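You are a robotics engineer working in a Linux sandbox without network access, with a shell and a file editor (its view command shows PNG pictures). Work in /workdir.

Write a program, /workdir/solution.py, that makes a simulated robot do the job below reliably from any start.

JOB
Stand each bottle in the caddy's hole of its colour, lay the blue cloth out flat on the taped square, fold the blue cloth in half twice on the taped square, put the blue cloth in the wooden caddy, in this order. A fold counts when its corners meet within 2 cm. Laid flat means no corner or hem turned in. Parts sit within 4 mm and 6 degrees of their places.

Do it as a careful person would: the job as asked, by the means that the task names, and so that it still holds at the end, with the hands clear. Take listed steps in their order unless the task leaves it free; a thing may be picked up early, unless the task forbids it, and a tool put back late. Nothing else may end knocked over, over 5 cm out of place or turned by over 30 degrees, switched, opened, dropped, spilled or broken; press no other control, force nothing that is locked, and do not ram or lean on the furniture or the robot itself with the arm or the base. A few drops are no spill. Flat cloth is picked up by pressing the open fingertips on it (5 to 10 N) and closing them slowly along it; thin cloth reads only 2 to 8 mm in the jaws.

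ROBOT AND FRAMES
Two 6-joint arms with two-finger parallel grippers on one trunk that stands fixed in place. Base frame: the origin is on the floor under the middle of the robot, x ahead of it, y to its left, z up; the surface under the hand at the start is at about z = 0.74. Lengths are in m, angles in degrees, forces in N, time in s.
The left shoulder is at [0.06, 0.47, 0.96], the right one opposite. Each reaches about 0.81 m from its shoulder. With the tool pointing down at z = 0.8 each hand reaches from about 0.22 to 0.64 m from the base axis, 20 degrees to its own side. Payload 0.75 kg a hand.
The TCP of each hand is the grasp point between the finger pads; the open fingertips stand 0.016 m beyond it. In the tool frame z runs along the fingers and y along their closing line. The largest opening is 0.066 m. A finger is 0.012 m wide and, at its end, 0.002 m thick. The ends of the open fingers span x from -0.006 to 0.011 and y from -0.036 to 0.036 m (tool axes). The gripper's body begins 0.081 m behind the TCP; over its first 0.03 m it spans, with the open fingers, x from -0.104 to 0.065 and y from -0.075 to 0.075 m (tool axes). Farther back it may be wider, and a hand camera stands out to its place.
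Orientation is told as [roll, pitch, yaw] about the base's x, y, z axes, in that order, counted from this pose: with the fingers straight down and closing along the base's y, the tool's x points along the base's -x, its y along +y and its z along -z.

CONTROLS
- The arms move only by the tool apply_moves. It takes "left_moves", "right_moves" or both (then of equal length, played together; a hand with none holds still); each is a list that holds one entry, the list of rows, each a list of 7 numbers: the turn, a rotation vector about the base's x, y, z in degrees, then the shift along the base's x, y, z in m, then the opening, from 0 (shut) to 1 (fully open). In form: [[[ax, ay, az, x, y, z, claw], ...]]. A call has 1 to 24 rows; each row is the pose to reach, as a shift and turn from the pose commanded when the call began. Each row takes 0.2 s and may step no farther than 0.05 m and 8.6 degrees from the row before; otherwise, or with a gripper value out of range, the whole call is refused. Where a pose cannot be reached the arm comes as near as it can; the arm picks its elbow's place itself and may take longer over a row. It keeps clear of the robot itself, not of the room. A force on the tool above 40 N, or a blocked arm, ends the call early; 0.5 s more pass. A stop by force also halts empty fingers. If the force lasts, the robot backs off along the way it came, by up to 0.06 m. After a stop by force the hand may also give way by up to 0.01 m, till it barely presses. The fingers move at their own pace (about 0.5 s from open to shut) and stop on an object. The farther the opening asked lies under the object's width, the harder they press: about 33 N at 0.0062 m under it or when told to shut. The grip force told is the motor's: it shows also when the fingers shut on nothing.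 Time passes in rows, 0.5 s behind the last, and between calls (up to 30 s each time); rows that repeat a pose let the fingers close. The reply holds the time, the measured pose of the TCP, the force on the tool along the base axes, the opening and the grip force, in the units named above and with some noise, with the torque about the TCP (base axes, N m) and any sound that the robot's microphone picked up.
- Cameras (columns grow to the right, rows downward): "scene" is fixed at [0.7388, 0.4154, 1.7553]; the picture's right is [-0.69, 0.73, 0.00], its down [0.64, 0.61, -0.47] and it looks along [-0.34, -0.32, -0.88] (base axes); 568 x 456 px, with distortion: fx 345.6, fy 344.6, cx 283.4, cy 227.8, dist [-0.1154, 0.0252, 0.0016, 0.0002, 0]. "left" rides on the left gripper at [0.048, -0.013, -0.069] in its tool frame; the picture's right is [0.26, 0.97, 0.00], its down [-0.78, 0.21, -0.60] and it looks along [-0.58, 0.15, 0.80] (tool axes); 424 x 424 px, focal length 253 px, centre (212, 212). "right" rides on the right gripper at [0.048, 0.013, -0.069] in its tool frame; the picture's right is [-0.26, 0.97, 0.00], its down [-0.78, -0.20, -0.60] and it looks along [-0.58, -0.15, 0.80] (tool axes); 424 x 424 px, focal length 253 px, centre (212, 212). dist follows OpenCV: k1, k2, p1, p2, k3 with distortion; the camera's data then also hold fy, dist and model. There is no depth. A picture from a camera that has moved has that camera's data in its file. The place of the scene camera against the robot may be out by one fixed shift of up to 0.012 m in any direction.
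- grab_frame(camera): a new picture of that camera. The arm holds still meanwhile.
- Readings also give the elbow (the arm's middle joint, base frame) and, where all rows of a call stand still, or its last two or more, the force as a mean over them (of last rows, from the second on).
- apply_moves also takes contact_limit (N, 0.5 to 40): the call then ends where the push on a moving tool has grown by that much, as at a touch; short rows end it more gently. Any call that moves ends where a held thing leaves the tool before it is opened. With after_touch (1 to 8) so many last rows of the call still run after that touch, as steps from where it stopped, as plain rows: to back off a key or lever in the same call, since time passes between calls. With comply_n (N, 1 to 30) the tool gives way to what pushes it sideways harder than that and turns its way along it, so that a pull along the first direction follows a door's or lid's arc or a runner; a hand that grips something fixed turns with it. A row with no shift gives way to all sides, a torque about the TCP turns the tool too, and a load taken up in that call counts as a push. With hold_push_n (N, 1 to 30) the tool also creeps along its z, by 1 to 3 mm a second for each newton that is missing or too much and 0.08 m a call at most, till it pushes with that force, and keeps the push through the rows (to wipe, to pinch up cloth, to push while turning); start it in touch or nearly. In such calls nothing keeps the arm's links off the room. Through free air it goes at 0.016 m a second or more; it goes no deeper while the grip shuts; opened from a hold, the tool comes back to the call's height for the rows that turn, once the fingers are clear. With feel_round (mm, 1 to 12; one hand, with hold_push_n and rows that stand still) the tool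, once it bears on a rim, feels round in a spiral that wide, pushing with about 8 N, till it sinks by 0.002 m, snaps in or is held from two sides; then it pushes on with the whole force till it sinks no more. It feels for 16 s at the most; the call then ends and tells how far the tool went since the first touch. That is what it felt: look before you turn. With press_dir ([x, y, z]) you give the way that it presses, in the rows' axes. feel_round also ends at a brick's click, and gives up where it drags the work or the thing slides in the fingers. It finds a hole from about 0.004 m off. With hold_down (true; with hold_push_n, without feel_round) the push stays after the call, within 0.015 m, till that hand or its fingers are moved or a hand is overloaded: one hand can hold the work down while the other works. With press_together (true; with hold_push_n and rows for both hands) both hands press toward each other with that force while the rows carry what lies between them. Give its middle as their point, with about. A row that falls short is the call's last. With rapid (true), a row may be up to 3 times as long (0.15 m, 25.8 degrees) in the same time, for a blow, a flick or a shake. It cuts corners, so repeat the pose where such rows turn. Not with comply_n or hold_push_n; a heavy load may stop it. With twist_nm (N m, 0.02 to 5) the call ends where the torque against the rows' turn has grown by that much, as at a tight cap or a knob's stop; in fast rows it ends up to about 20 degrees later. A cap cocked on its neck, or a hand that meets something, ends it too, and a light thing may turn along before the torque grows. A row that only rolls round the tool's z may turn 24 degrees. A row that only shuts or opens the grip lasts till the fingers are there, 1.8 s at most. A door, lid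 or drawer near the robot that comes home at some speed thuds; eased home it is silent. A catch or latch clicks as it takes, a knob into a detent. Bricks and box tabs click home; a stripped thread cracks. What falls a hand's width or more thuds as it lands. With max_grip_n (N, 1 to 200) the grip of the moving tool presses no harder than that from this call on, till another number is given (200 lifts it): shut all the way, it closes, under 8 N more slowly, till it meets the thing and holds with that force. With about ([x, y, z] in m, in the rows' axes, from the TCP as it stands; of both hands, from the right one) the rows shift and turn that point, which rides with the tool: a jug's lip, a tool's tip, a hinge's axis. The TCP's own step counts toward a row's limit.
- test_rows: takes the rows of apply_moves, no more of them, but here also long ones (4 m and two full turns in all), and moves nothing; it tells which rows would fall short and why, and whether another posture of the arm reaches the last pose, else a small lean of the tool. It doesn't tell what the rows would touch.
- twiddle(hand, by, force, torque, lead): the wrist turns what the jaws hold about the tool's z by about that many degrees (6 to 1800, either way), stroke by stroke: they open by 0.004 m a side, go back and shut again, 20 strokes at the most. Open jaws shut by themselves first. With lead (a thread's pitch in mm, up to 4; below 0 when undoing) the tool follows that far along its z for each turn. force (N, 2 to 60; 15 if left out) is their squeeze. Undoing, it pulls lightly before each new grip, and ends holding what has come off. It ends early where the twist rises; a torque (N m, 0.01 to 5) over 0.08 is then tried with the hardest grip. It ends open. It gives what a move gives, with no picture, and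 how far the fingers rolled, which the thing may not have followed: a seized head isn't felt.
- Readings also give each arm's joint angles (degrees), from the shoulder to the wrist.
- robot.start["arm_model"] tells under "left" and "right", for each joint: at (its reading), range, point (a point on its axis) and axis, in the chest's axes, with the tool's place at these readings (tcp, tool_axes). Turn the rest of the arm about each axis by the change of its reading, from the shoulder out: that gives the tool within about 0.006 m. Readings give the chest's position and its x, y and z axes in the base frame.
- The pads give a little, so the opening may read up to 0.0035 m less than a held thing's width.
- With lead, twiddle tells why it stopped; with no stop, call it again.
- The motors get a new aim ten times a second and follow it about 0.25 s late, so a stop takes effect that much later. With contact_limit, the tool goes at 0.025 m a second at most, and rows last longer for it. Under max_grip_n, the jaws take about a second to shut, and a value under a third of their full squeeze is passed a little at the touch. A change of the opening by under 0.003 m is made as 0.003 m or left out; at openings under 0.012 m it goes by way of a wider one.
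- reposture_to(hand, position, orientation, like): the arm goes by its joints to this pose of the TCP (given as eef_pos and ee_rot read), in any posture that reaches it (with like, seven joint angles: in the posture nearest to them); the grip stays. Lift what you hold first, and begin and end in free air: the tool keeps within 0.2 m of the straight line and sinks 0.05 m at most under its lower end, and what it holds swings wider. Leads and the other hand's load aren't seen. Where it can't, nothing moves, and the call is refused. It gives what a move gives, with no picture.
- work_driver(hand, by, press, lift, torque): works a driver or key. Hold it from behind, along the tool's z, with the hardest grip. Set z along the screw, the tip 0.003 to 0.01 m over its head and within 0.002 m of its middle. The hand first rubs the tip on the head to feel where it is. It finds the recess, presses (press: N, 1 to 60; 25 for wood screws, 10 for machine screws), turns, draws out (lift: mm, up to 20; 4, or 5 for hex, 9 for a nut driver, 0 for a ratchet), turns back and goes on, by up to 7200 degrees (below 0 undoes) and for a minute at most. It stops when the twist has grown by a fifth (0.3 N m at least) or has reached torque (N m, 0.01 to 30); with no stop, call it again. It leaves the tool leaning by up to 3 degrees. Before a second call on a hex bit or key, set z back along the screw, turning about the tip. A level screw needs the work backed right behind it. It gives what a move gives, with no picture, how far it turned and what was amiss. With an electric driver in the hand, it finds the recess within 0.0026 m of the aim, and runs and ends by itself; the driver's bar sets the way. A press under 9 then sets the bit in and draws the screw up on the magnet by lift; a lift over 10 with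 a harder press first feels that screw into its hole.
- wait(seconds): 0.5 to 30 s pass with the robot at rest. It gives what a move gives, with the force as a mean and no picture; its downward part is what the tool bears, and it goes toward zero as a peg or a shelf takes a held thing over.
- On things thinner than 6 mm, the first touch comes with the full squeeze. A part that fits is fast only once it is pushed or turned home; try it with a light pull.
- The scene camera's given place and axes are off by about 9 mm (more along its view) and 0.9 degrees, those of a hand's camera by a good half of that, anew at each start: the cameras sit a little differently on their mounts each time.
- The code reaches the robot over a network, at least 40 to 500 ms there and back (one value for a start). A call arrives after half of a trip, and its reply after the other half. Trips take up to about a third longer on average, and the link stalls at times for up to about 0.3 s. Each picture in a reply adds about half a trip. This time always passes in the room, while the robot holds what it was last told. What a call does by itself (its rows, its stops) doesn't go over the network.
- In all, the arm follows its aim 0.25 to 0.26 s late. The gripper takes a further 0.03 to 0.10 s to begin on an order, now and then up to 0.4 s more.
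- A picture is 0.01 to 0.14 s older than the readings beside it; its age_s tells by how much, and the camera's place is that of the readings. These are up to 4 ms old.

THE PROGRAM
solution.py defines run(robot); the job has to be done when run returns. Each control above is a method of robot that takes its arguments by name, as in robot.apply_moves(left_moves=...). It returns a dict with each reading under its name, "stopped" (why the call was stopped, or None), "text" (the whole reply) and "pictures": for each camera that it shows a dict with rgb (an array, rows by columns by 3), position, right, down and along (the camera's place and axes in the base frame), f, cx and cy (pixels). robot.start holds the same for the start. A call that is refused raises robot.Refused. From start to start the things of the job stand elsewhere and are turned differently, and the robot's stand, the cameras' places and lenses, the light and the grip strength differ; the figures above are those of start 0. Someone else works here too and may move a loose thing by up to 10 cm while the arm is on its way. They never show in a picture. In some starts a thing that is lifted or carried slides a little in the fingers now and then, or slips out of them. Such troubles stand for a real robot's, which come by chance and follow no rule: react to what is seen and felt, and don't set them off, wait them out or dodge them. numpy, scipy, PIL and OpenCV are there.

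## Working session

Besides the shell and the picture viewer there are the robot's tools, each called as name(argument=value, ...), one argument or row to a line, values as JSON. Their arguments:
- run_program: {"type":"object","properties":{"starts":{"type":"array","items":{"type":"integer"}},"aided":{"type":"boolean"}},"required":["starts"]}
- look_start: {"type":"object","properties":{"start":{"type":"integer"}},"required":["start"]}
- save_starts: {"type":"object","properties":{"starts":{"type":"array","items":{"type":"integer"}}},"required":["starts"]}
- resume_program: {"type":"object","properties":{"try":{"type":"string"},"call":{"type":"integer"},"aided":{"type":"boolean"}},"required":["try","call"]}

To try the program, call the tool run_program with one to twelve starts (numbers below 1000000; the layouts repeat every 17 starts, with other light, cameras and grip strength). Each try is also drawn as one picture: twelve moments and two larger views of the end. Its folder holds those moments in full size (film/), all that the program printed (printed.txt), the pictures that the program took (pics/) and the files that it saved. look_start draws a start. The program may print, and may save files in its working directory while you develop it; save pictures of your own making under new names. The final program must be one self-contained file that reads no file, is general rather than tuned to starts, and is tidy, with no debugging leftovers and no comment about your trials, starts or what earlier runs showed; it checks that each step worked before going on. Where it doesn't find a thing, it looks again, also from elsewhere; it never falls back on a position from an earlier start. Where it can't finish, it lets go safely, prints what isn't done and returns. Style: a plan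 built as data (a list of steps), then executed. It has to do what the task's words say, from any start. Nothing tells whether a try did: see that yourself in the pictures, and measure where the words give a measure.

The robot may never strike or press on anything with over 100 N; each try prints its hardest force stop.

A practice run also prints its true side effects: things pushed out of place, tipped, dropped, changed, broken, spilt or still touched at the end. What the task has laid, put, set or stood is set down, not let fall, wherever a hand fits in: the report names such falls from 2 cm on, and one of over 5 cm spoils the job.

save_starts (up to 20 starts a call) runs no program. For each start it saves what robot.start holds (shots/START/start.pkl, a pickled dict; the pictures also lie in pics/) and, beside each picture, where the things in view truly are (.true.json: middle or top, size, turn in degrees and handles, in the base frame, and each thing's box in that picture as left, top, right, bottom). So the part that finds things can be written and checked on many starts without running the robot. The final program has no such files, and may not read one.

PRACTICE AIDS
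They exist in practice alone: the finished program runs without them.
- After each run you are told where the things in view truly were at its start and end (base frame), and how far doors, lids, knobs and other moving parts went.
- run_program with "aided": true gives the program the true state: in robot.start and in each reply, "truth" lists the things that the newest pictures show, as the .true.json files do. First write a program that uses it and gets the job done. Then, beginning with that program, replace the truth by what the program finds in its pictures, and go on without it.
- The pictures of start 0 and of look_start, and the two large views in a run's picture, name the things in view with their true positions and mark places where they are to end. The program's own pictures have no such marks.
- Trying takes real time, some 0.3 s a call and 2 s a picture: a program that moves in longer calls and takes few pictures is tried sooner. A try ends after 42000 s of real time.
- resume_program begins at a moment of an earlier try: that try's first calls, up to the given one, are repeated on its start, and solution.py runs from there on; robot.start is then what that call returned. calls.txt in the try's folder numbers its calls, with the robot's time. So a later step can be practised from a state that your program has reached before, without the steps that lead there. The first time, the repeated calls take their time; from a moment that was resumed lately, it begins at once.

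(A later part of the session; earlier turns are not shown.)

```bash
cd /workdir; wc -l dev/*.py | tail -60
```

```text
     8 dev/build.py
    85 dev/cam.py
    88 dev/devlog.py
    57 dev/dl.py
    27 dev/e1.py
    22 dev/e2.py
    67 dev/e5.py
    30 dev/e6.py
    16 dev/e7.py
    34 dev/kin.py
   102 dev/lib0.py
   677 dev/m1_core.py
   270 dev/m2_see_bottles.py
   106 dev/m3_see_cloth.py
   181 dev/m4_bottles.py
   359 dev/m5_cloth.py
    18 dev/m6_plan.py
    74 dev/mock.py
    15 dev/sheet.py
    16 dev/t1.py
    18 dev/t10.py
    23 dev/t11.py
     4 dev/t12.py
    10 dev/t13.py
    22 dev/t14.py
    29 dev/t15.py
    15 dev/t16.py
    16 dev/t17.py
    13 dev/t18.py
    31 dev/t19.py
    23 dev/t2.py
     8 dev/t20.py
     8 dev/t21.py
    10 dev/t22.py
    11 dev/t23.py
    12 dev/t24.py
    22 dev/t25.py
     6 dev/t26.py
    15 dev/t27.py
    11 dev/t28.py
    45 dev/t29.py
    53 dev/t3.py
    19 dev/t30.py
    21 dev/t4.py
    18 dev/t5.py
    91 dev/t6.py
    41 dev/t7.py
    31 dev/t8.py
    19 dev/t9.py
    66 dev/x0.py
  2963 total
```

```bash
cd /workdir/dev; cat m1_core.py
```

```text
from functools import cached_property
from itertools import combinations, permutations, product

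import cv2
import numpy as np
from scipy.ndimage import gaussian_filter1d, minimum_filter1d, uniform_filter1d
from scipy.optimize import brentq, least_squares, linear_sum_assignment
from scipy.spatial.distance import cdist
from scipy.spatial.transform import Rotation

cv2.setNumThreads(1)

HANDS = ("left", "right")
SIDE = {"left": 1, "right": -1}
OTHER = {"left": "right", "right": "left"}
TABLE = 0.74
UP = np.array([0.0, 0.0, 1.0])

# The gripper. Poses in this program are those of the point midway between the fingertips.
JAW = 0.066
TIP = np.array([0.004, 0.0, 0.016])
TIP_CORNERS = np.array([[x, y, 0.0158] for y in (-0.033, 0.033) for x in (0.009, -0.0014)])
POINTING_DOWN = np.diag([-1.0, 1.0, -1.0])

# The joints: dead band by friction and sag (degrees), stiffness (N m a degree).
JOINTS = [0, 1, 3, 4, 5, 6]
FRICTION = np.array([0.15, 0.85, 0.45, 0.13, 0.25, 0.2])
SAG = np.array([0.0, -1.1, 0.0, 0.0, -0.3, 0.0])
STIFFNESS = np.array([4.0, 4.0, 6.0, 3.0, 4.0, 2.0])
FRICTION_FORCE = 3.0
# How far the wrist may go from the shoulder, and how far the elbow stays bent (degrees).
SPAN, LEAST_BEND = 0.597, 17.0

# The taped square: half the distance between the tapes' middles along x and y, and the tape's width.
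SQUARE_HALF = np.array([0.16, 0.18])
TAPE = 0.02


class Trouble(Exception):
    """A step cannot be finished."""


# ---------------------------------------------------------------- geometry

def unit(v):
    v = np.asarray(v, float)
    return v / (np.linalg.norm(v, axis=-1, keepdims=True) + 1e-12)


def dist(a, b):
    return float(np.linalg.norm(np.asarray(a, float) - b))


def at(xy, height=0.0):
    """The point that high above a place on the table."""
    xy = np.asarray(xy, float)[..., :2]
    return np.concatenate([xy, np.full(xy.shape[:-1] + (1,), TABLE + height)], -1)


def heading(v):
    return float(np.degrees(np.arctan2(v[1], v[0])))


def along(degrees):
    return np.array([np.cos(np.radians(degrees)), np.sin(np.radians(degrees))])


def wrap(degrees, period=360.0):
    return (degrees + period / 2) % period - period / 2


def exp_rot(vector):
    return Rotation.from_rotvec(vector).as_matrix()


def log_rot(matrix):
    return Rotation.from_matrix(matrix).as_rotvec()


def turn_between(a, b):
    return float(np.degrees(np.linalg.norm(log_rot(a @ b.T))))


def tool(yaw=0.0, lean=0.0, roll=0.0):
    """Fingers down and closing across the heading yaw, their tips swung forward by lean."""
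    return Rotation.from_euler("xyz", [roll, -lean, yaw], degrees=True).as_matrix() @ POINTING_DOWN


def swing_and_yaw(R):
    """A hand's axes as a tilt (a rotation vector) of the upright hand with some heading."""
    axis = np.cross(-UP, R[:, 2])
    swing = unit(axis) * np.arctan2(np.linalg.norm(axis), -R[2, 2])
    return swing, heading(exp_rot(-swing) @ R[:, 1]) - 90


def hand_shape(p, R, opening=JAW):
    """Points on the fingers, the camera, the body and the wrist of a hand."""
    fingers = [(x * (0.0085 + 0.15 * h), y * (opening / 2 + thick), h) for h in np.arange(0, 0.09, 0.02)
               for x in (-1, 1) for y in (-1, 1) for thick in (0, 0.003 + 0.5 * h)]
    camera = product((0.03, 0.05, 0.07), (-0.03, 0, 0.03), (0.068,))
    body = product(np.linspace(-0.108, 0.061, 7), np.linspace(-0.075, 0.075, 7), (0.097, 0.127))
    wrist = product((-0.05, 0, 0.05), (-0.05, 0, 0.05), (0.16, 0.19, 0.22, 0.25))
    return p + (np.array([*fingers, *camera, *body, *wrist]) * [1, 1, -1]) @ R.T


# ---------------------------------------------------------------- cameras

class View:
    """A picture with its camera's place p and axes R."""

    def __init__(self, picture):
        self.rgb = np.ascontiguousarray(picture["rgb"][..., :3])
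        self.p = np.array(picture["position"], float)
        axes = np.array([picture["right"], picture["down"], picture["along"]], float)
        self.R = Rotation.from_matrix(axes.T).as_matrix()
        self.focal = np.array([picture["f"], picture.get("fy", picture["f"])], float)
        self.centre = np.array([picture["cx"], picture["cy"]], float) - 0.5
        self.lens = None if picture.get("dist") is None else np.array(picture["dist"], float)
        self.log = np.log(cv2.GaussianBlur(self.rgb.astype(np.float32), (0, 0), 0.7) + 4)
        self.clear = np.ones(self.rgb.shape[:2], np.float32)

    @cached_property
    def grey(self):
        """The colour of the bare table, as a logarithm."""
        pixels = np.stack(np.meshgrid(*[np.arange(2, size, 5.0) for size in self.rgb.shape[1::-1]]), -1).reshape(-1, 2)
        places, shades = self.hit(pixels), read_pixels(self.log, pixels)
        bare = ((read_pixels(self.clear, pixels) > 0.99) & (np.ptp(shades, axis=1) < 0.4)
                & (places[:, 0] > -SQUARE_HALF[0] - 0.03) & (np.linalg.norm(places - self.p * [1, 1, 0] - TABLE * UP, axis=1) < 0.4))
        return np.median(shades[bare], 0) if bare.sum() > 50 else np.full(3, np.median(shades))

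    def project(self, points):
        local = (np.asarray(points, float) - self.p) @ self.R
        xy = local[..., :2] / np.maximum(local[..., 2:], 1e-3)
        if self.lens is not None:
            k1, k2, p1, p2, k3 = self.lens
            x, y = xy[..., 0], xy[..., 1]
            r2 = np.minimum(x * x + y * y, 2.0)
            k = 1 + r2 * (k1 + r2 * (k2 + r2 * k3))
            xy = np.stack([x * k + 2 * p1 * x * y + p2 * (r2 + 2 * x * x),
                           y * k + p1 * (r2 + 2 * y * y) + 2 * p2 * x * y], -1)
        return xy * self.focal + self.centre

    def rays(self, pixels):
        xy = (np.asarray(pixels, float) - self.centre) / self.focal
        if self.lens is not None:
            xy = cv2.undistortPoints(xy.reshape(-1, 1, 2), np.eye(3), self.lens).reshape(xy.shape)
        return np.concatenate([xy, np.ones_like(xy[..., :1])], -1) @ self.R.T

    def hit(self, pixels, height=0.0):
        """Where the pixels' rays meet the level that high above the table."""
        rays = self.rays(pixels)
        return self.p + rays * ((TABLE + height - self.p[2]) / np.minimum(rays[..., 2:], -1e-3))

    def sample(self, image, points):
        """The image's values at points in space; zero outside it."""
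        return read_pixels(image, self.project(points))


def read_pixels(image, pixels):
    flat = np.clip(pixels, -9, 9999).astype(np.float32).reshape(-1, 2)
    grid = np.resize(flat, (-(-len(flat) // 1024), 1024, 2))
    values = cv2.remap(image, grid, None, cv2.INTER_LINEAR).reshape((-1,) + image.shape[2:])
    return values[:len(flat)].reshape(pixels.shape[:-1] + image.shape[2:])


def edge_offsets(profiles, offsets):
    """Where each profile rises most steeply, and how steeply."""
    slope = np.maximum(gaussian_filter1d(profiles, 1.5, axis=-1, order=1, mode="nearest"), 0)
    peak = slope.max(-1, keepdims=True)
    near = np.abs(np.arange(slope.shape[-1]) - slope.argmax(-1)[..., None]) <= 6
    weight = np.maximum(slope - 0.5 * peak, 0) * near + 1e-9
    return (weight * offsets).sum(-1) / weight.sum(-1), peak[..., 0]


def fit_line(points):
    """The line (nx, ny, c) with nx x + ny y + c = 0 through most of the points."""
    points = np.asarray(points, np.float32)
    dx, dy, x, y = cv2.fitLine(points, cv2.DIST_L1, 0, 1e-5, 1e-4).ravel().astype(float)
    return np.array([-dy, dx, dy * x - dx * y])


def crossing(a, b):
    point = np.cross(a, b)
    return point[:2] / (point[2] if abs(point[2]) > 1e-9 else 1e-9)


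def find_fingertips(view, side, expected):
    """The four corners of the open fingertips in a hand camera's picture, or None."""
    grey = view.log.mean(2)
    corners = []
    for finger, edge_headings in enumerate(((174, 118), (29, 78))):
        first, second = expected[2 * finger:2 * finger + 2]
        before, after = (along(h) * [side, 1] * 40 for h in edge_headings)
        outline = np.array([first + before, first, second, second + after])
        ways = unit(np.diff(outline, axis=0))
        outward = ways[:, ::-1] * [1, -1] * side * (1 - 2 * finger)
        shares = np.linspace(0.2, 0.8, 12)[:, None]
        spots = outline[:-1, None] + np.diff(outline, axis=0)[:, None] * shares
        shifts = np.stack(np.meshgrid(*[np.arange(-40, 41, 1.5)] * 2), -1).reshape(-1, 1, 1, 2)
        contrast = (read_pixels(grey, spots + shifts + 3 * outward[:, None])
                    - read_pixels(grey, spots + shifts - 3 * outward[:, None]))
        score = np.clip(contrast, -0.6, 0.6).mean((1, 2))
        if score.max() < 0.25:
            return None
        spots = spots + shifts[score.argmax()]
        offsets = np.arange(-5, 5.1, 0.4)
        across = read_pixels(np.exp(grey), spots[:, :, None] + offsets[:, None] * outward[:, None, None])
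        edges = spots + edge_offsets(across, offsets)[0][..., None] * outward[:, None]
        lines = [fit_line(edge) for edge in edges]
        corners += [crossing(lines[0], lines[1]), crossing(lines[1], lines[2])]
    return np.array(corners)


def tape_likeness(view):
    """Per pixel: how yellow, how bright, whether seen."""
    warm = (view.log[..., 0] + view.log[..., 1]) / 2
    return np.dstack([warm - view.log[..., 2], warm, view.clear])


def band_score(middle, one_side, other_side):
    """Above 0.4 where a band is brighter and yellower than the like ground on both its sides."""
    rise = np.minimum(middle - one_side, middle - other_side)
    unlike = np.abs(one_side - other_side)
    score = np.minimum(rise[..., 0] / 0.15, rise[..., 1] / 0.2) - unlike[..., 1] - 2 * unlike[..., 0]
    return np.where(np.minimum(one_side[..., 2], other_side[..., 2]) > 0.99, score, -1.0)


def square_sides(step):
    """For each side of the square: the axis across it, its sign, and points along its middle."""
    for axis in (0, 1):
        for sign in (-1, 1):
            run = np.arange(0.025 - SQUARE_HALF[1 - axis], SQUARE_HALF[1 - axis] - 0.024, step)
            points = np.zeros((len(run), 2))
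            points[:, axis], points[:, 1 - axis] = sign * SQUARE_HALF[axis], run
            yield axis, sign, points


def search_square(view):
    """The centre and heading of the taped square wherever it shows best in a view, or None."""
    cell = 0.004
    xs, ys = np.arange(0.0, 1.0, cell), np.arange(-0.6, 0.6, cell)
    plan = cv2.blur(view.sample(tape_likeness(view), at(np.stack(np.meshgrid(xs, ys, indexing="ij"), -1))), (2, 2))
    bands = [band_score(plan, np.roll(plan, 5, a), np.roll(plan, -5, a)) > 0.4 for a in (0, 1)]
    bands = [cv2.GaussianBlur(b.astype(np.float32), (0, 0), 2) for b in bands]
    best = (0.35, None)
    for yaw in np.arange(-24, 25, 2.0):
        votes = 0
        for axis, _, points in square_sides(0.02):
            shifts = np.round(points @ [along(yaw), along(yaw + 90)] / cell).astype(int)
            votes = votes + np.sqrt(np.mean([np.roll(bands[axis], -s, (0, 1)) for s in shifts], 0)) / 4
        i, j = np.unravel_index(votes.argmax(), votes.shape)
        if votes[i, j] > best[0]:
            best = (votes[i, j], (np.array([xs[i], ys[j]]), yaw))
    return best[1]


def tape_edges(view, features, reach):
    """Rows (u, v, axis, coordinate): pixels on the tape's edges and where they belong."""
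    offsets = np.arange(-reach - TAPE, reach + TAPE, 0.001)
    width, flank = 20, 16
    rows = []
    for axis, sign, points in square_sides(0.008):
        across = np.eye(2)[axis]
        strips = view.sample(features, at(points[:, None] + offsets[:, None] * across))
        ground = uniform_filter1d(strips, 6, axis=1)
        score = band_score(uniform_filter1d(strips, 12, axis=1), np.roll(ground, flank, 1), np.roll(ground, -flank, 1))
        score[:, :width] = score[:, -width:] = -1
        for i in np.flatnonzero(score.max(1) > 0.4):
            for edge in (-1, 1):
                span = score[i].argmax() + edge * np.arange(flank, 2, -1)
                offset = edge_offsets(strips[i, span, :2].sum(1), offsets[span])[0]
                pixel = view.project(at(points[i] + offset * across))
                rows.append([*pixel, axis, sign * SQUARE_HALF[axis] + edge * TAPE / 2])
    return np.array(rows).reshape(-1, 4)


def register(view, shift_doubt, turn_doubt):
    """Corrects the view's camera pose by the tape; gives the fit's information matrix, or None."""
    p, R = view.p, view.R
    features = tape_likeness(view)
    doubt = np.repeat([shift_doubt, turn_doubt], 3)
    change = np.zeros(6)
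    stages = ((0.05, 0.008), (0.025, 0.003), (0.008, 0.001))

    def misfit(x, rows, scale):
        view.p, view.R = p + x[:3], exp_rot(x[3:]) @ R
        errors = view.hit(rows[:, :2])[np.arange(len(rows)), rows[:, 2].astype(int)] - rows[:, 3]
        return np.r_[errors, x / doubt * scale]

    for reach, scale in stages[0 if turn_doubt > 0.03 else 1:]:
        rows = tape_edges(view, features, reach)
        if len(rows) < 30:
            view.p, view.R = p, R
            return None
        fit = least_squares(misfit, change, loss="cauchy", f_scale=scale, args=(rows, scale))
        change = fit.x
        good = np.abs(misfit(change, rows, scale)[:-6]) < 0.002
    if good.mean() < 0.8:
        view.p, view.R = p, R
        return None
    slopes = fit.jac[:-6][good] / 0.0015
    return slopes.T @ slopes


# ---------------------------------------------------------------- arms

class Calibration:
    """What the pictures tell of the robot's stand and of each arm's errors.

    Positions in this program are told from the middle of the taped square, x away from the robot.
    """

    # Joint offsets (6), a shift of the whole arm (3), shift (3) and turn (3) of the camera on its mount.
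    ARM_DOUBT = np.r_[np.radians([1.2, 0.6, 0.8, 3.0, 2.5, 2.5]), 0.005, 0.005, 0.003, [0.004] * 3, [0.006] * 3]

    def __init__(self):
        doubt = np.r_[self.ARM_DOUBT, self.ARM_DOUBT, 0.04, 0.04, 0.07]
        self.errors, self.evidence, self.information = np.zeros(33), np.zeros(33), np.diag(doubt ** -2.0)
        self.rough_stand = np.zeros(3)

    def stand(self):
        """The place and axes of the robot's base."""
        x, y, yaw = self.rough_stand + self.errors[30:]
        return np.array([x, y, 0.0]), exp_rot(yaw * UP)

    def state(self):
        return self.errors, self.evidence, self.information

    def take(self, misfit, weight):
        """Takes in a measurement whose misfit depends on the errors."""
        evidence, information = self.evidence, self.information
        for _ in range(3):
            errors, base = self.errors, misfit()
            slopes = []
            for step in np.eye(33) * 1e-5:
                self.errors = errors + step
                slopes.append((misfit() - base) / 1e-5)
            slopes = np.array(slopes)
            self.information = information + slopes @ weight @ slopes.T
            self.evidence = evidence + slopes @ weight @ (errors @ slopes - base)
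            self.errors = np.linalg.solve(self.information, self.evidence)


class Arm:
    """One arm: its kinematics and what it was last told."""
< truncated lines 346-378 >
        """The TCP's place, axes and Jacobian as the motors tell them."""
        turns = exp_rot(self.axes * np.radians(q - self.zero)[:, None])
        R, shift, pivots, axes = np.eye(3), np.zeros(3), [], []
        for turn, pivot, axis in zip(turns, self.pivots, self.axes):
            pivots.append(R @ pivot + shift)
            axes.append(R @ axis)
            R = R @ turn
            shift = pivots[-1] - R @ pivot
        p = R @ self.home[0] + shift
        return p, R @ self.home[1], np.vstack([np.cross(axes, p - np.array(pivots)).T, np.array(axes).T])

    def inverse(self, p, R, q):
        """Joint angles near q for that TCP pose, and by how much they miss it."""
        weight = np.array([1, 1, 1, 0.2, 0.2, 0.2])
        for _ in range(40):
            p_now, R_now, jacobian = self.forward(q)
            miss = np.r_[p - p_now, log_rot(R @ R_now.T)] * weight
            if np.linalg.norm(miss) < 1e-4:
                break
            jacobian = jacobian * weight[:, None]
            step = np.degrees(np.linalg.solve(jacobian.T @ jacobian + 2e-5 * np.eye(6), jacobian.T @ miss))
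            q = np.clip(q + step * min(1.0, 15 / np.abs(step).max()), *self.limits)
        return q, float(np.linalg.norm(miss))

    def true_tcp(self, q):
        p, R = self.forward(q + np.degrees(self.errors[:6]))[:2]
        origin, axes = self.calibration.stand()
        return origin + axes @ (p + self.errors[6:9]), axes @ R

    def pose(self, q=None):
        """Where the fingertips truly are."""
        p, R = self.true_tcp(self.q if q is None else q)
        return p + R @ TIP, R

    def solve(self, p, R, q=None):
        """The motor readings (near q) that bring the fingertips to that pose, and by how much they miss it."""
        facing, offsets = self.facing(p), np.degrees(self.errors[:6])
        usual = np.array([-self.side * facing, 30, 75, 0, 70, self.side * wrap(swing_and_yaw(R)[1] - facing)])
        origin, axes = self.calibration.stand()
        goal = (p - R @ TIP - origin) @ axes - self.errors[6:9], axes.T @ R
        best = self.inverse(*goal, usual if q is None else q + offsets)
        if q is not None and best[1] > 0.003:
            best = min(best, self.inverse(*goal, usual), key=lambda found: found[1])
        return best[0] - offsets, best[1]

    def overreach(self, p, R):
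        return dist(p + R @ self.wrist, self.shoulder) - SPAN

    def eased(self, p, R):
        """The axes R, tilted outward just as far as the arm's length needs."""
        across = np.r_[along(self.facing(p) - 90), 0]

        def excess(angle):
            return self.overreach(p, exp_rot(across * angle) @ R)

        if excess(0.0) <= 0:
            return R
        return exp_rot(across * (brentq(excess, 0.0, 1.0, xtol=1e-4) if excess(1.0) < 0 else 1.0)) @ R

    def facing(self, p):
        return heading(np.asarray(p)[:2] - self.shoulder[:2])

    def yaw_of(self, p, R):
        """The hand's heading, counted so that it never passes the wrist's end."""
        return self.facing(p) + wrap(swing_and_yaw(R)[1] - self.facing(p))

    def reaches(self, p, R):
        """Whether the pose is reached clear of the joints' ends and of the stretched postures."""
        if self.overreach(p, R) > -0.004:
            return False
        q, miss = self.solve(p, R)
        margin = np.array([5, 4, 4, 5, 4, 10])
        return miss < 0.001 and q[4] > 12 and (q > self.limits[0] + margin).all() and (q < self.limits[1] - margin).all()

    def read(self, reply):
        turn = Rotation.from_euler("xyz", reply[self.name + "_ee_rot"], degrees=True).as_matrix()
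        rounded = np.array(reply[self.name + "_joint angles"])[JOINTS]
        q, miss = self.inverse(np.array(reply[self.name + "_eef_pos"]), turn @ POINTING_DOWN, rounded)
        self.q = q if np.abs(q - rounded).max() < 1.0 else rounded
        self.opening = reply[self.name + "_opening"]
        self.force = np.array(reply[self.name + "_force"])

    def resume(self):
        """Takes the present posture as the one that was asked for."""
        self.wanted, self.drag, self.push = self.q.copy(), np.zeros(6), np.zeros(3)
        self.told = self.forward(self.q + SAG)[:2]
        self.aim = self.pose()

    def order(self, p, R, push):
        """The TCP pose to command for a fingertip pose, allowing for sag, friction and a push."""
        q = self.solve(p, self.eased(p, R), self.wanted)[0]
        self.drag = np.clip(self.drag + (q - self.wanted) / 0.08, -1, 1)
        self.wanted, self.aim, self.push = q, (p, R), push
        give = self.forward(q)[2][:3].T @ push / STIFFNESS
        return self.forward(np.clip(q + SAG + FRICTION * self.drag + give, *(self.limits + [[0.5], [-0.5]])))[:2]

    def learn_offset(self):
        """In free air, what the arm is off by shows where its command truly lies."""
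        found = self.wanted + 0.9 * (self.q - self.wanted)
        (p, R), (p_wanted, R_wanted) = self.forward(found)[:2], self.forward(self.wanted)[:2]
        self.told, self.wanted = (self.told[0] + p - p_wanted, R @ R_wanted.T @ self.told[1]), found

    def camera(self, q):
        p, R = self.true_tcp(q)
        return p + R @ (self.mount[0] + self.errors[9:12]), R @ exp_rot(self.errors[12:]) @ self.mount[1]

    def posture_of(self, view):
        R = view.R @ self.mount[1].T
        return self.inverse(view.p - R @ self.mount[0], R, self.q)[0]

    def tips_in_picture(self, view, points=TIP_CORNERS):
        local = (points * [1, self.side, 1] - self.mount[0] - self.errors[9:12]) @ exp_rot(self.errors[12:]) @ self.mount[1]
        return local[:, :2] / local[:, 2:] * view.focal + view.centre


def between(a, b, shares, turn=None):
    """Waypoints (p, R, claw, push) on the straight way from a to b; the hand turns the short way or by turn."""
    (swing, yaw), (last_swing, last_yaw) = swing_and_yaw(a[1]), swing_and_yaw(b[1])
    turn = wrap(last_yaw - yaw) if turn is None else turn
    return [(a[0] + (b[0] - a[0]) * s, exp_rot(swing + (last_swing - swing) * s) @ tool(yaw + turn * s),
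             a[2] + (b[2] - a[2]) * s, a[3] + (b[3] - a[3]) * s) for s in shares]


def to(p=None, R=None, claw=None, press=0.0):
    """A goal for one hand; what is left out stays as it is. press: its push on the table, in N."""
    return None if p is None else np.asarray(p, float), R, claw, -press * UP


def leg(step=0.042, rows=1, **goals):
    """A straight stretch for the named hands, in at least that many rows of at most that step."""
    return goals, step, rows


class Rig:
    """The robot with both its arms and its cameras."""

    def __init__(self, robot):
        self.robot = robot
        self.calibration = Calibration()
        self.arms = {hand: Arm(hand, robot.start, self.calibration) for hand in HANDS}
        self.square_found = False

    def route(self, legs):
        hands = [hand for hand in HANDS if any(hand in goals for goals, _, _ in legs)]
        now = {h: (*self.arms[h].aim, self.arms[h].claw, self.arms[h].push) for h in hands}
        paths = {h: [] for h in hands}
        for goals, step, rows in legs:
            ends = {h: tuple(old if new is None else new for old, new in zip(now[h], goals.get(h, now[h])))
                    for h in hands}
            turns = {h: self.arms[h].yaw_of(*ends[h][:2]) - self.arms[h].yaw_of(*now[h][:2]) for h in hands}
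            for h in hands:
                angle = max(abs(turns[h]), turn_between(ends[h][1], now[h][1]))
                rows = max(rows, dist(ends[h][0], now[h][0]) / step, angle / 7.4)
            rows = int(np.ceil(rows))
            for h in hands:
                paths[h] += between(now[h], ends[h], np.arange(1, rows + 1) / rows, turns[h])
            now = ends
        return paths

    def commands(self, paths):
        """Rows {hand: (p, R, claw, 0)} of commanded poses, none farther apart than a row may step."""
        rows = [{h: (*self.arms[h].told, self.arms[h].claw, 0) for h in paths}]
        for waypoints in zip(*paths.values()):
            last = rows[-1]
            row = {h: (*self.arms[h].order(p, R, push), claw, 0) for h, (p, R, claw, push) in zip(paths, waypoints)}
            parts = max(max(dist(row[h][0], last[h][0]) / 0.0495, turn_between(row[h][1], last[h][1]) / 8.55) for h in row)
            parts = max(1, int(np.ceil(parts)))
            pieces = {h: between(last[h], row[h], np.arange(1, parts + 1) / parts) for h in row}
            rows += [{h: pieces[h][k] for h in row} for k in range(parts)]
        return rows[1:]

    def move(self, *legs, free=True, **options):
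        """Plays the legs; tells whether they ran to their end. free: the hands end in free air."""
        paths = self.route(legs)
        rows = self.commands(paths)
        for first in range(0, len(rows), 24):
            part = rows[first:first + 24]
            moves = {}
            for hand in paths:
                p0, R0 = self.arms[hand].told
                moves[hand + "_moves"] = [[[*np.degrees(log_rot(R @ R0.T)).tolist(), *(p - p0).tolist(),
                                            float(np.clip(claw, 0, 1))] for p, R, claw, _ in (row[hand] for row in part)]]
            reply = self.robot.apply_moves(**moves, **options)
            for arm in self.arms.values():
                arm.read(reply)
            for hand in paths:
                p, R, self.arms[hand].claw, _ = part[-1][hand]
                self.arms[hand].told = (p, R)
            if reply["stopped"]:
                for hand in paths:
                    self.arms[hand].resume()
                return False
        for hand in paths:
            if free and not self.arms[hand].push.any():
                self.arms[hand].learn_offset()
        return True

    def settle(self, hands, tolerance=0.002, upright=0.004):
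        """Works off what the hands still miss their aim by."""
        for _ in range(4):
            misses = {h: self.arms[h].pose()[0] - self.arms[h].aim[0] for h in hands}
            say("      settle", {h: np.round(m * 1000, 1).tolist() for h, m in misses.items()})  #dev
            off = [h for h, miss in misses.items() if np.hypot(*miss[:2]) > tolerance or abs(miss[2]) > upright]
            if not off:
                return
            self.move(leg(**{h: to() for h in off}))

    def feel(self, hand, **options):
        """Lets the hand seek by touch from where it is."""
        arm = self.arms[hand]
        reply = self.robot.apply_moves(**{hand + "_moves": [[[0.0] * 6 + [float(arm.claw)]] * 3]}, **options)
        for each in self.arms.values():
            each.read(reply)
        arm.resume()

    def press(self, hands, force):
        """Presses the fingertips down from just over the table; gives for each hand the push to ask for."""
        asked = dict.fromkeys(hands, force)
        for _ in range(4):
            self.move(leg(rows=2, **{h: to(press=asked[h]) for h in hands}), leg(**{h: to(press=asked[h]) for h in hands}))
            lacking = {h: force + FRICTION_FORCE - self.arms[h].force[2] for h in hands}
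            say("press", asked, {h: (self.arms[h].force.tolist(), round(self.arms[h].pose()[0][2] - TABLE, 4)) for h in hands})  #dev
            if all(-5 < lack < 2 for lack in lacking.values()):
                break
            asked = {h: float(np.clip(asked[h] + 0.8 * lacking[h], 1, 2.5 * force)) for h in hands}
        return asked

    def look(self, camera):
        """A new picture, its camera's pose corrected as well as is known."""
        view = View(self.robot.grab_frame(camera=camera)["pictures"][camera])
        if camera == "scene":
            origin, axes = self.calibration.stand()
            view.p, view.R = origin + axes @ view.p, axes @ view.R
            if self.square_found:
                register(view, 0.03, 0.04)
            return view
        arm = self.arms[camera]
        q = arm.posture_of(view)
        if not arm.mount_known and arm.opening > JAW - 0.001:
            self.calibrate_mount(arm, view)
        view.clear = self.clear_of_fingers(arm, view)
        view.p, view.R = arm.camera(q)
        if self.square_found:
            arm.calibrations += self.calibrate_arm(arm, view, q)
        view.tool = arm.pose(q)
        return view

    def find_square(self, camera):
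        """Looks for the taped square, from whose middle all positions are told from then on."""
        found = search_square(self.look(camera))
        if found:
            centre, yaw = found
            self.calibration.rough_stand = np.array([-centre @ along(yaw), -centre @ along(yaw + 90), -np.radians(yaw)])
            self.square_found = True
            for arm in self.arms.values():
                arm.aim = arm.pose(arm.wanted)
        return self.square_found

    def calibrate_mount(self, arm, view):
        """The open fingertips in the picture tell how the camera sits on the hand."""
        tips = find_fingertips(view, arm.side, arm.tips_in_picture(view))
        if tips is None:
            return
        fit, before = self.calibration, self.calibration.state()
        fit.take(lambda: (arm.tips_in_picture(view) - tips).ravel(), np.eye(8))
        arm.mount_known = np.abs(arm.tips_in_picture(view) - tips).max() < 2.5
        if not arm.mount_known:
            fit.errors, fit.evidence, fit.information = before

    def calibrate_arm(self, arm, view, q):
        """The tape in the picture tells where the hand truly is; gives whether it showed well enough."""
        doubt = np.diag(np.linalg.inv(self.calibration.information))[arm.share]
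        information = register(view, *((0.02, 0.08) if doubt[3:5].sum() > np.radians(1.5) ** 2 else (0.004, 0.012)))
        if information is None:
            return False
        scatter = np.diag(np.repeat([0.0007, 0.002], 3) ** 2)

        def misfit():
            p, R = arm.camera(q)
            return np.r_[p - view.p, log_rot(R @ view.R.T)]

        self.calibration.take(misfit, information @ np.linalg.inv(np.eye(6) + scatter @ information))
        trust = np.linalg.inv(scatter)
        change = np.linalg.solve(information + trust, trust @ misfit())
        view.p, view.R = view.p + change[:3], exp_rot(change[3:]) @ view.R
        return True

    @staticmethod
    def clear_of_fingers(arm, view):
        """One where the hand's own fingers do not hide the view."""
        clear = np.ones(view.rgb.shape[:2], np.float32)
        for sign in (-1, 1):
            inner = arm.opening / 2 - 0.001
            section = [(0.011, 0.003, 0.017), (-0.003, 0.003, 0.017), (0.021, 0.022, -0.024), (-0.016, 0.02, -0.06)]
            points = np.array([[x, sign * (inner + y), z] for x, thick, z in section for y in (0, thick)]
                              + [[0.024, sign * (inner + 0.05), -0.03], [-0.016, sign * (inner + 0.05), -0.06]])
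            hull = cv2.convexHull(np.round(arm.tips_in_picture(view, points)).astype(np.int32))
            cv2.fillConvexPoly(clear, hull, 0)
        return clear
```

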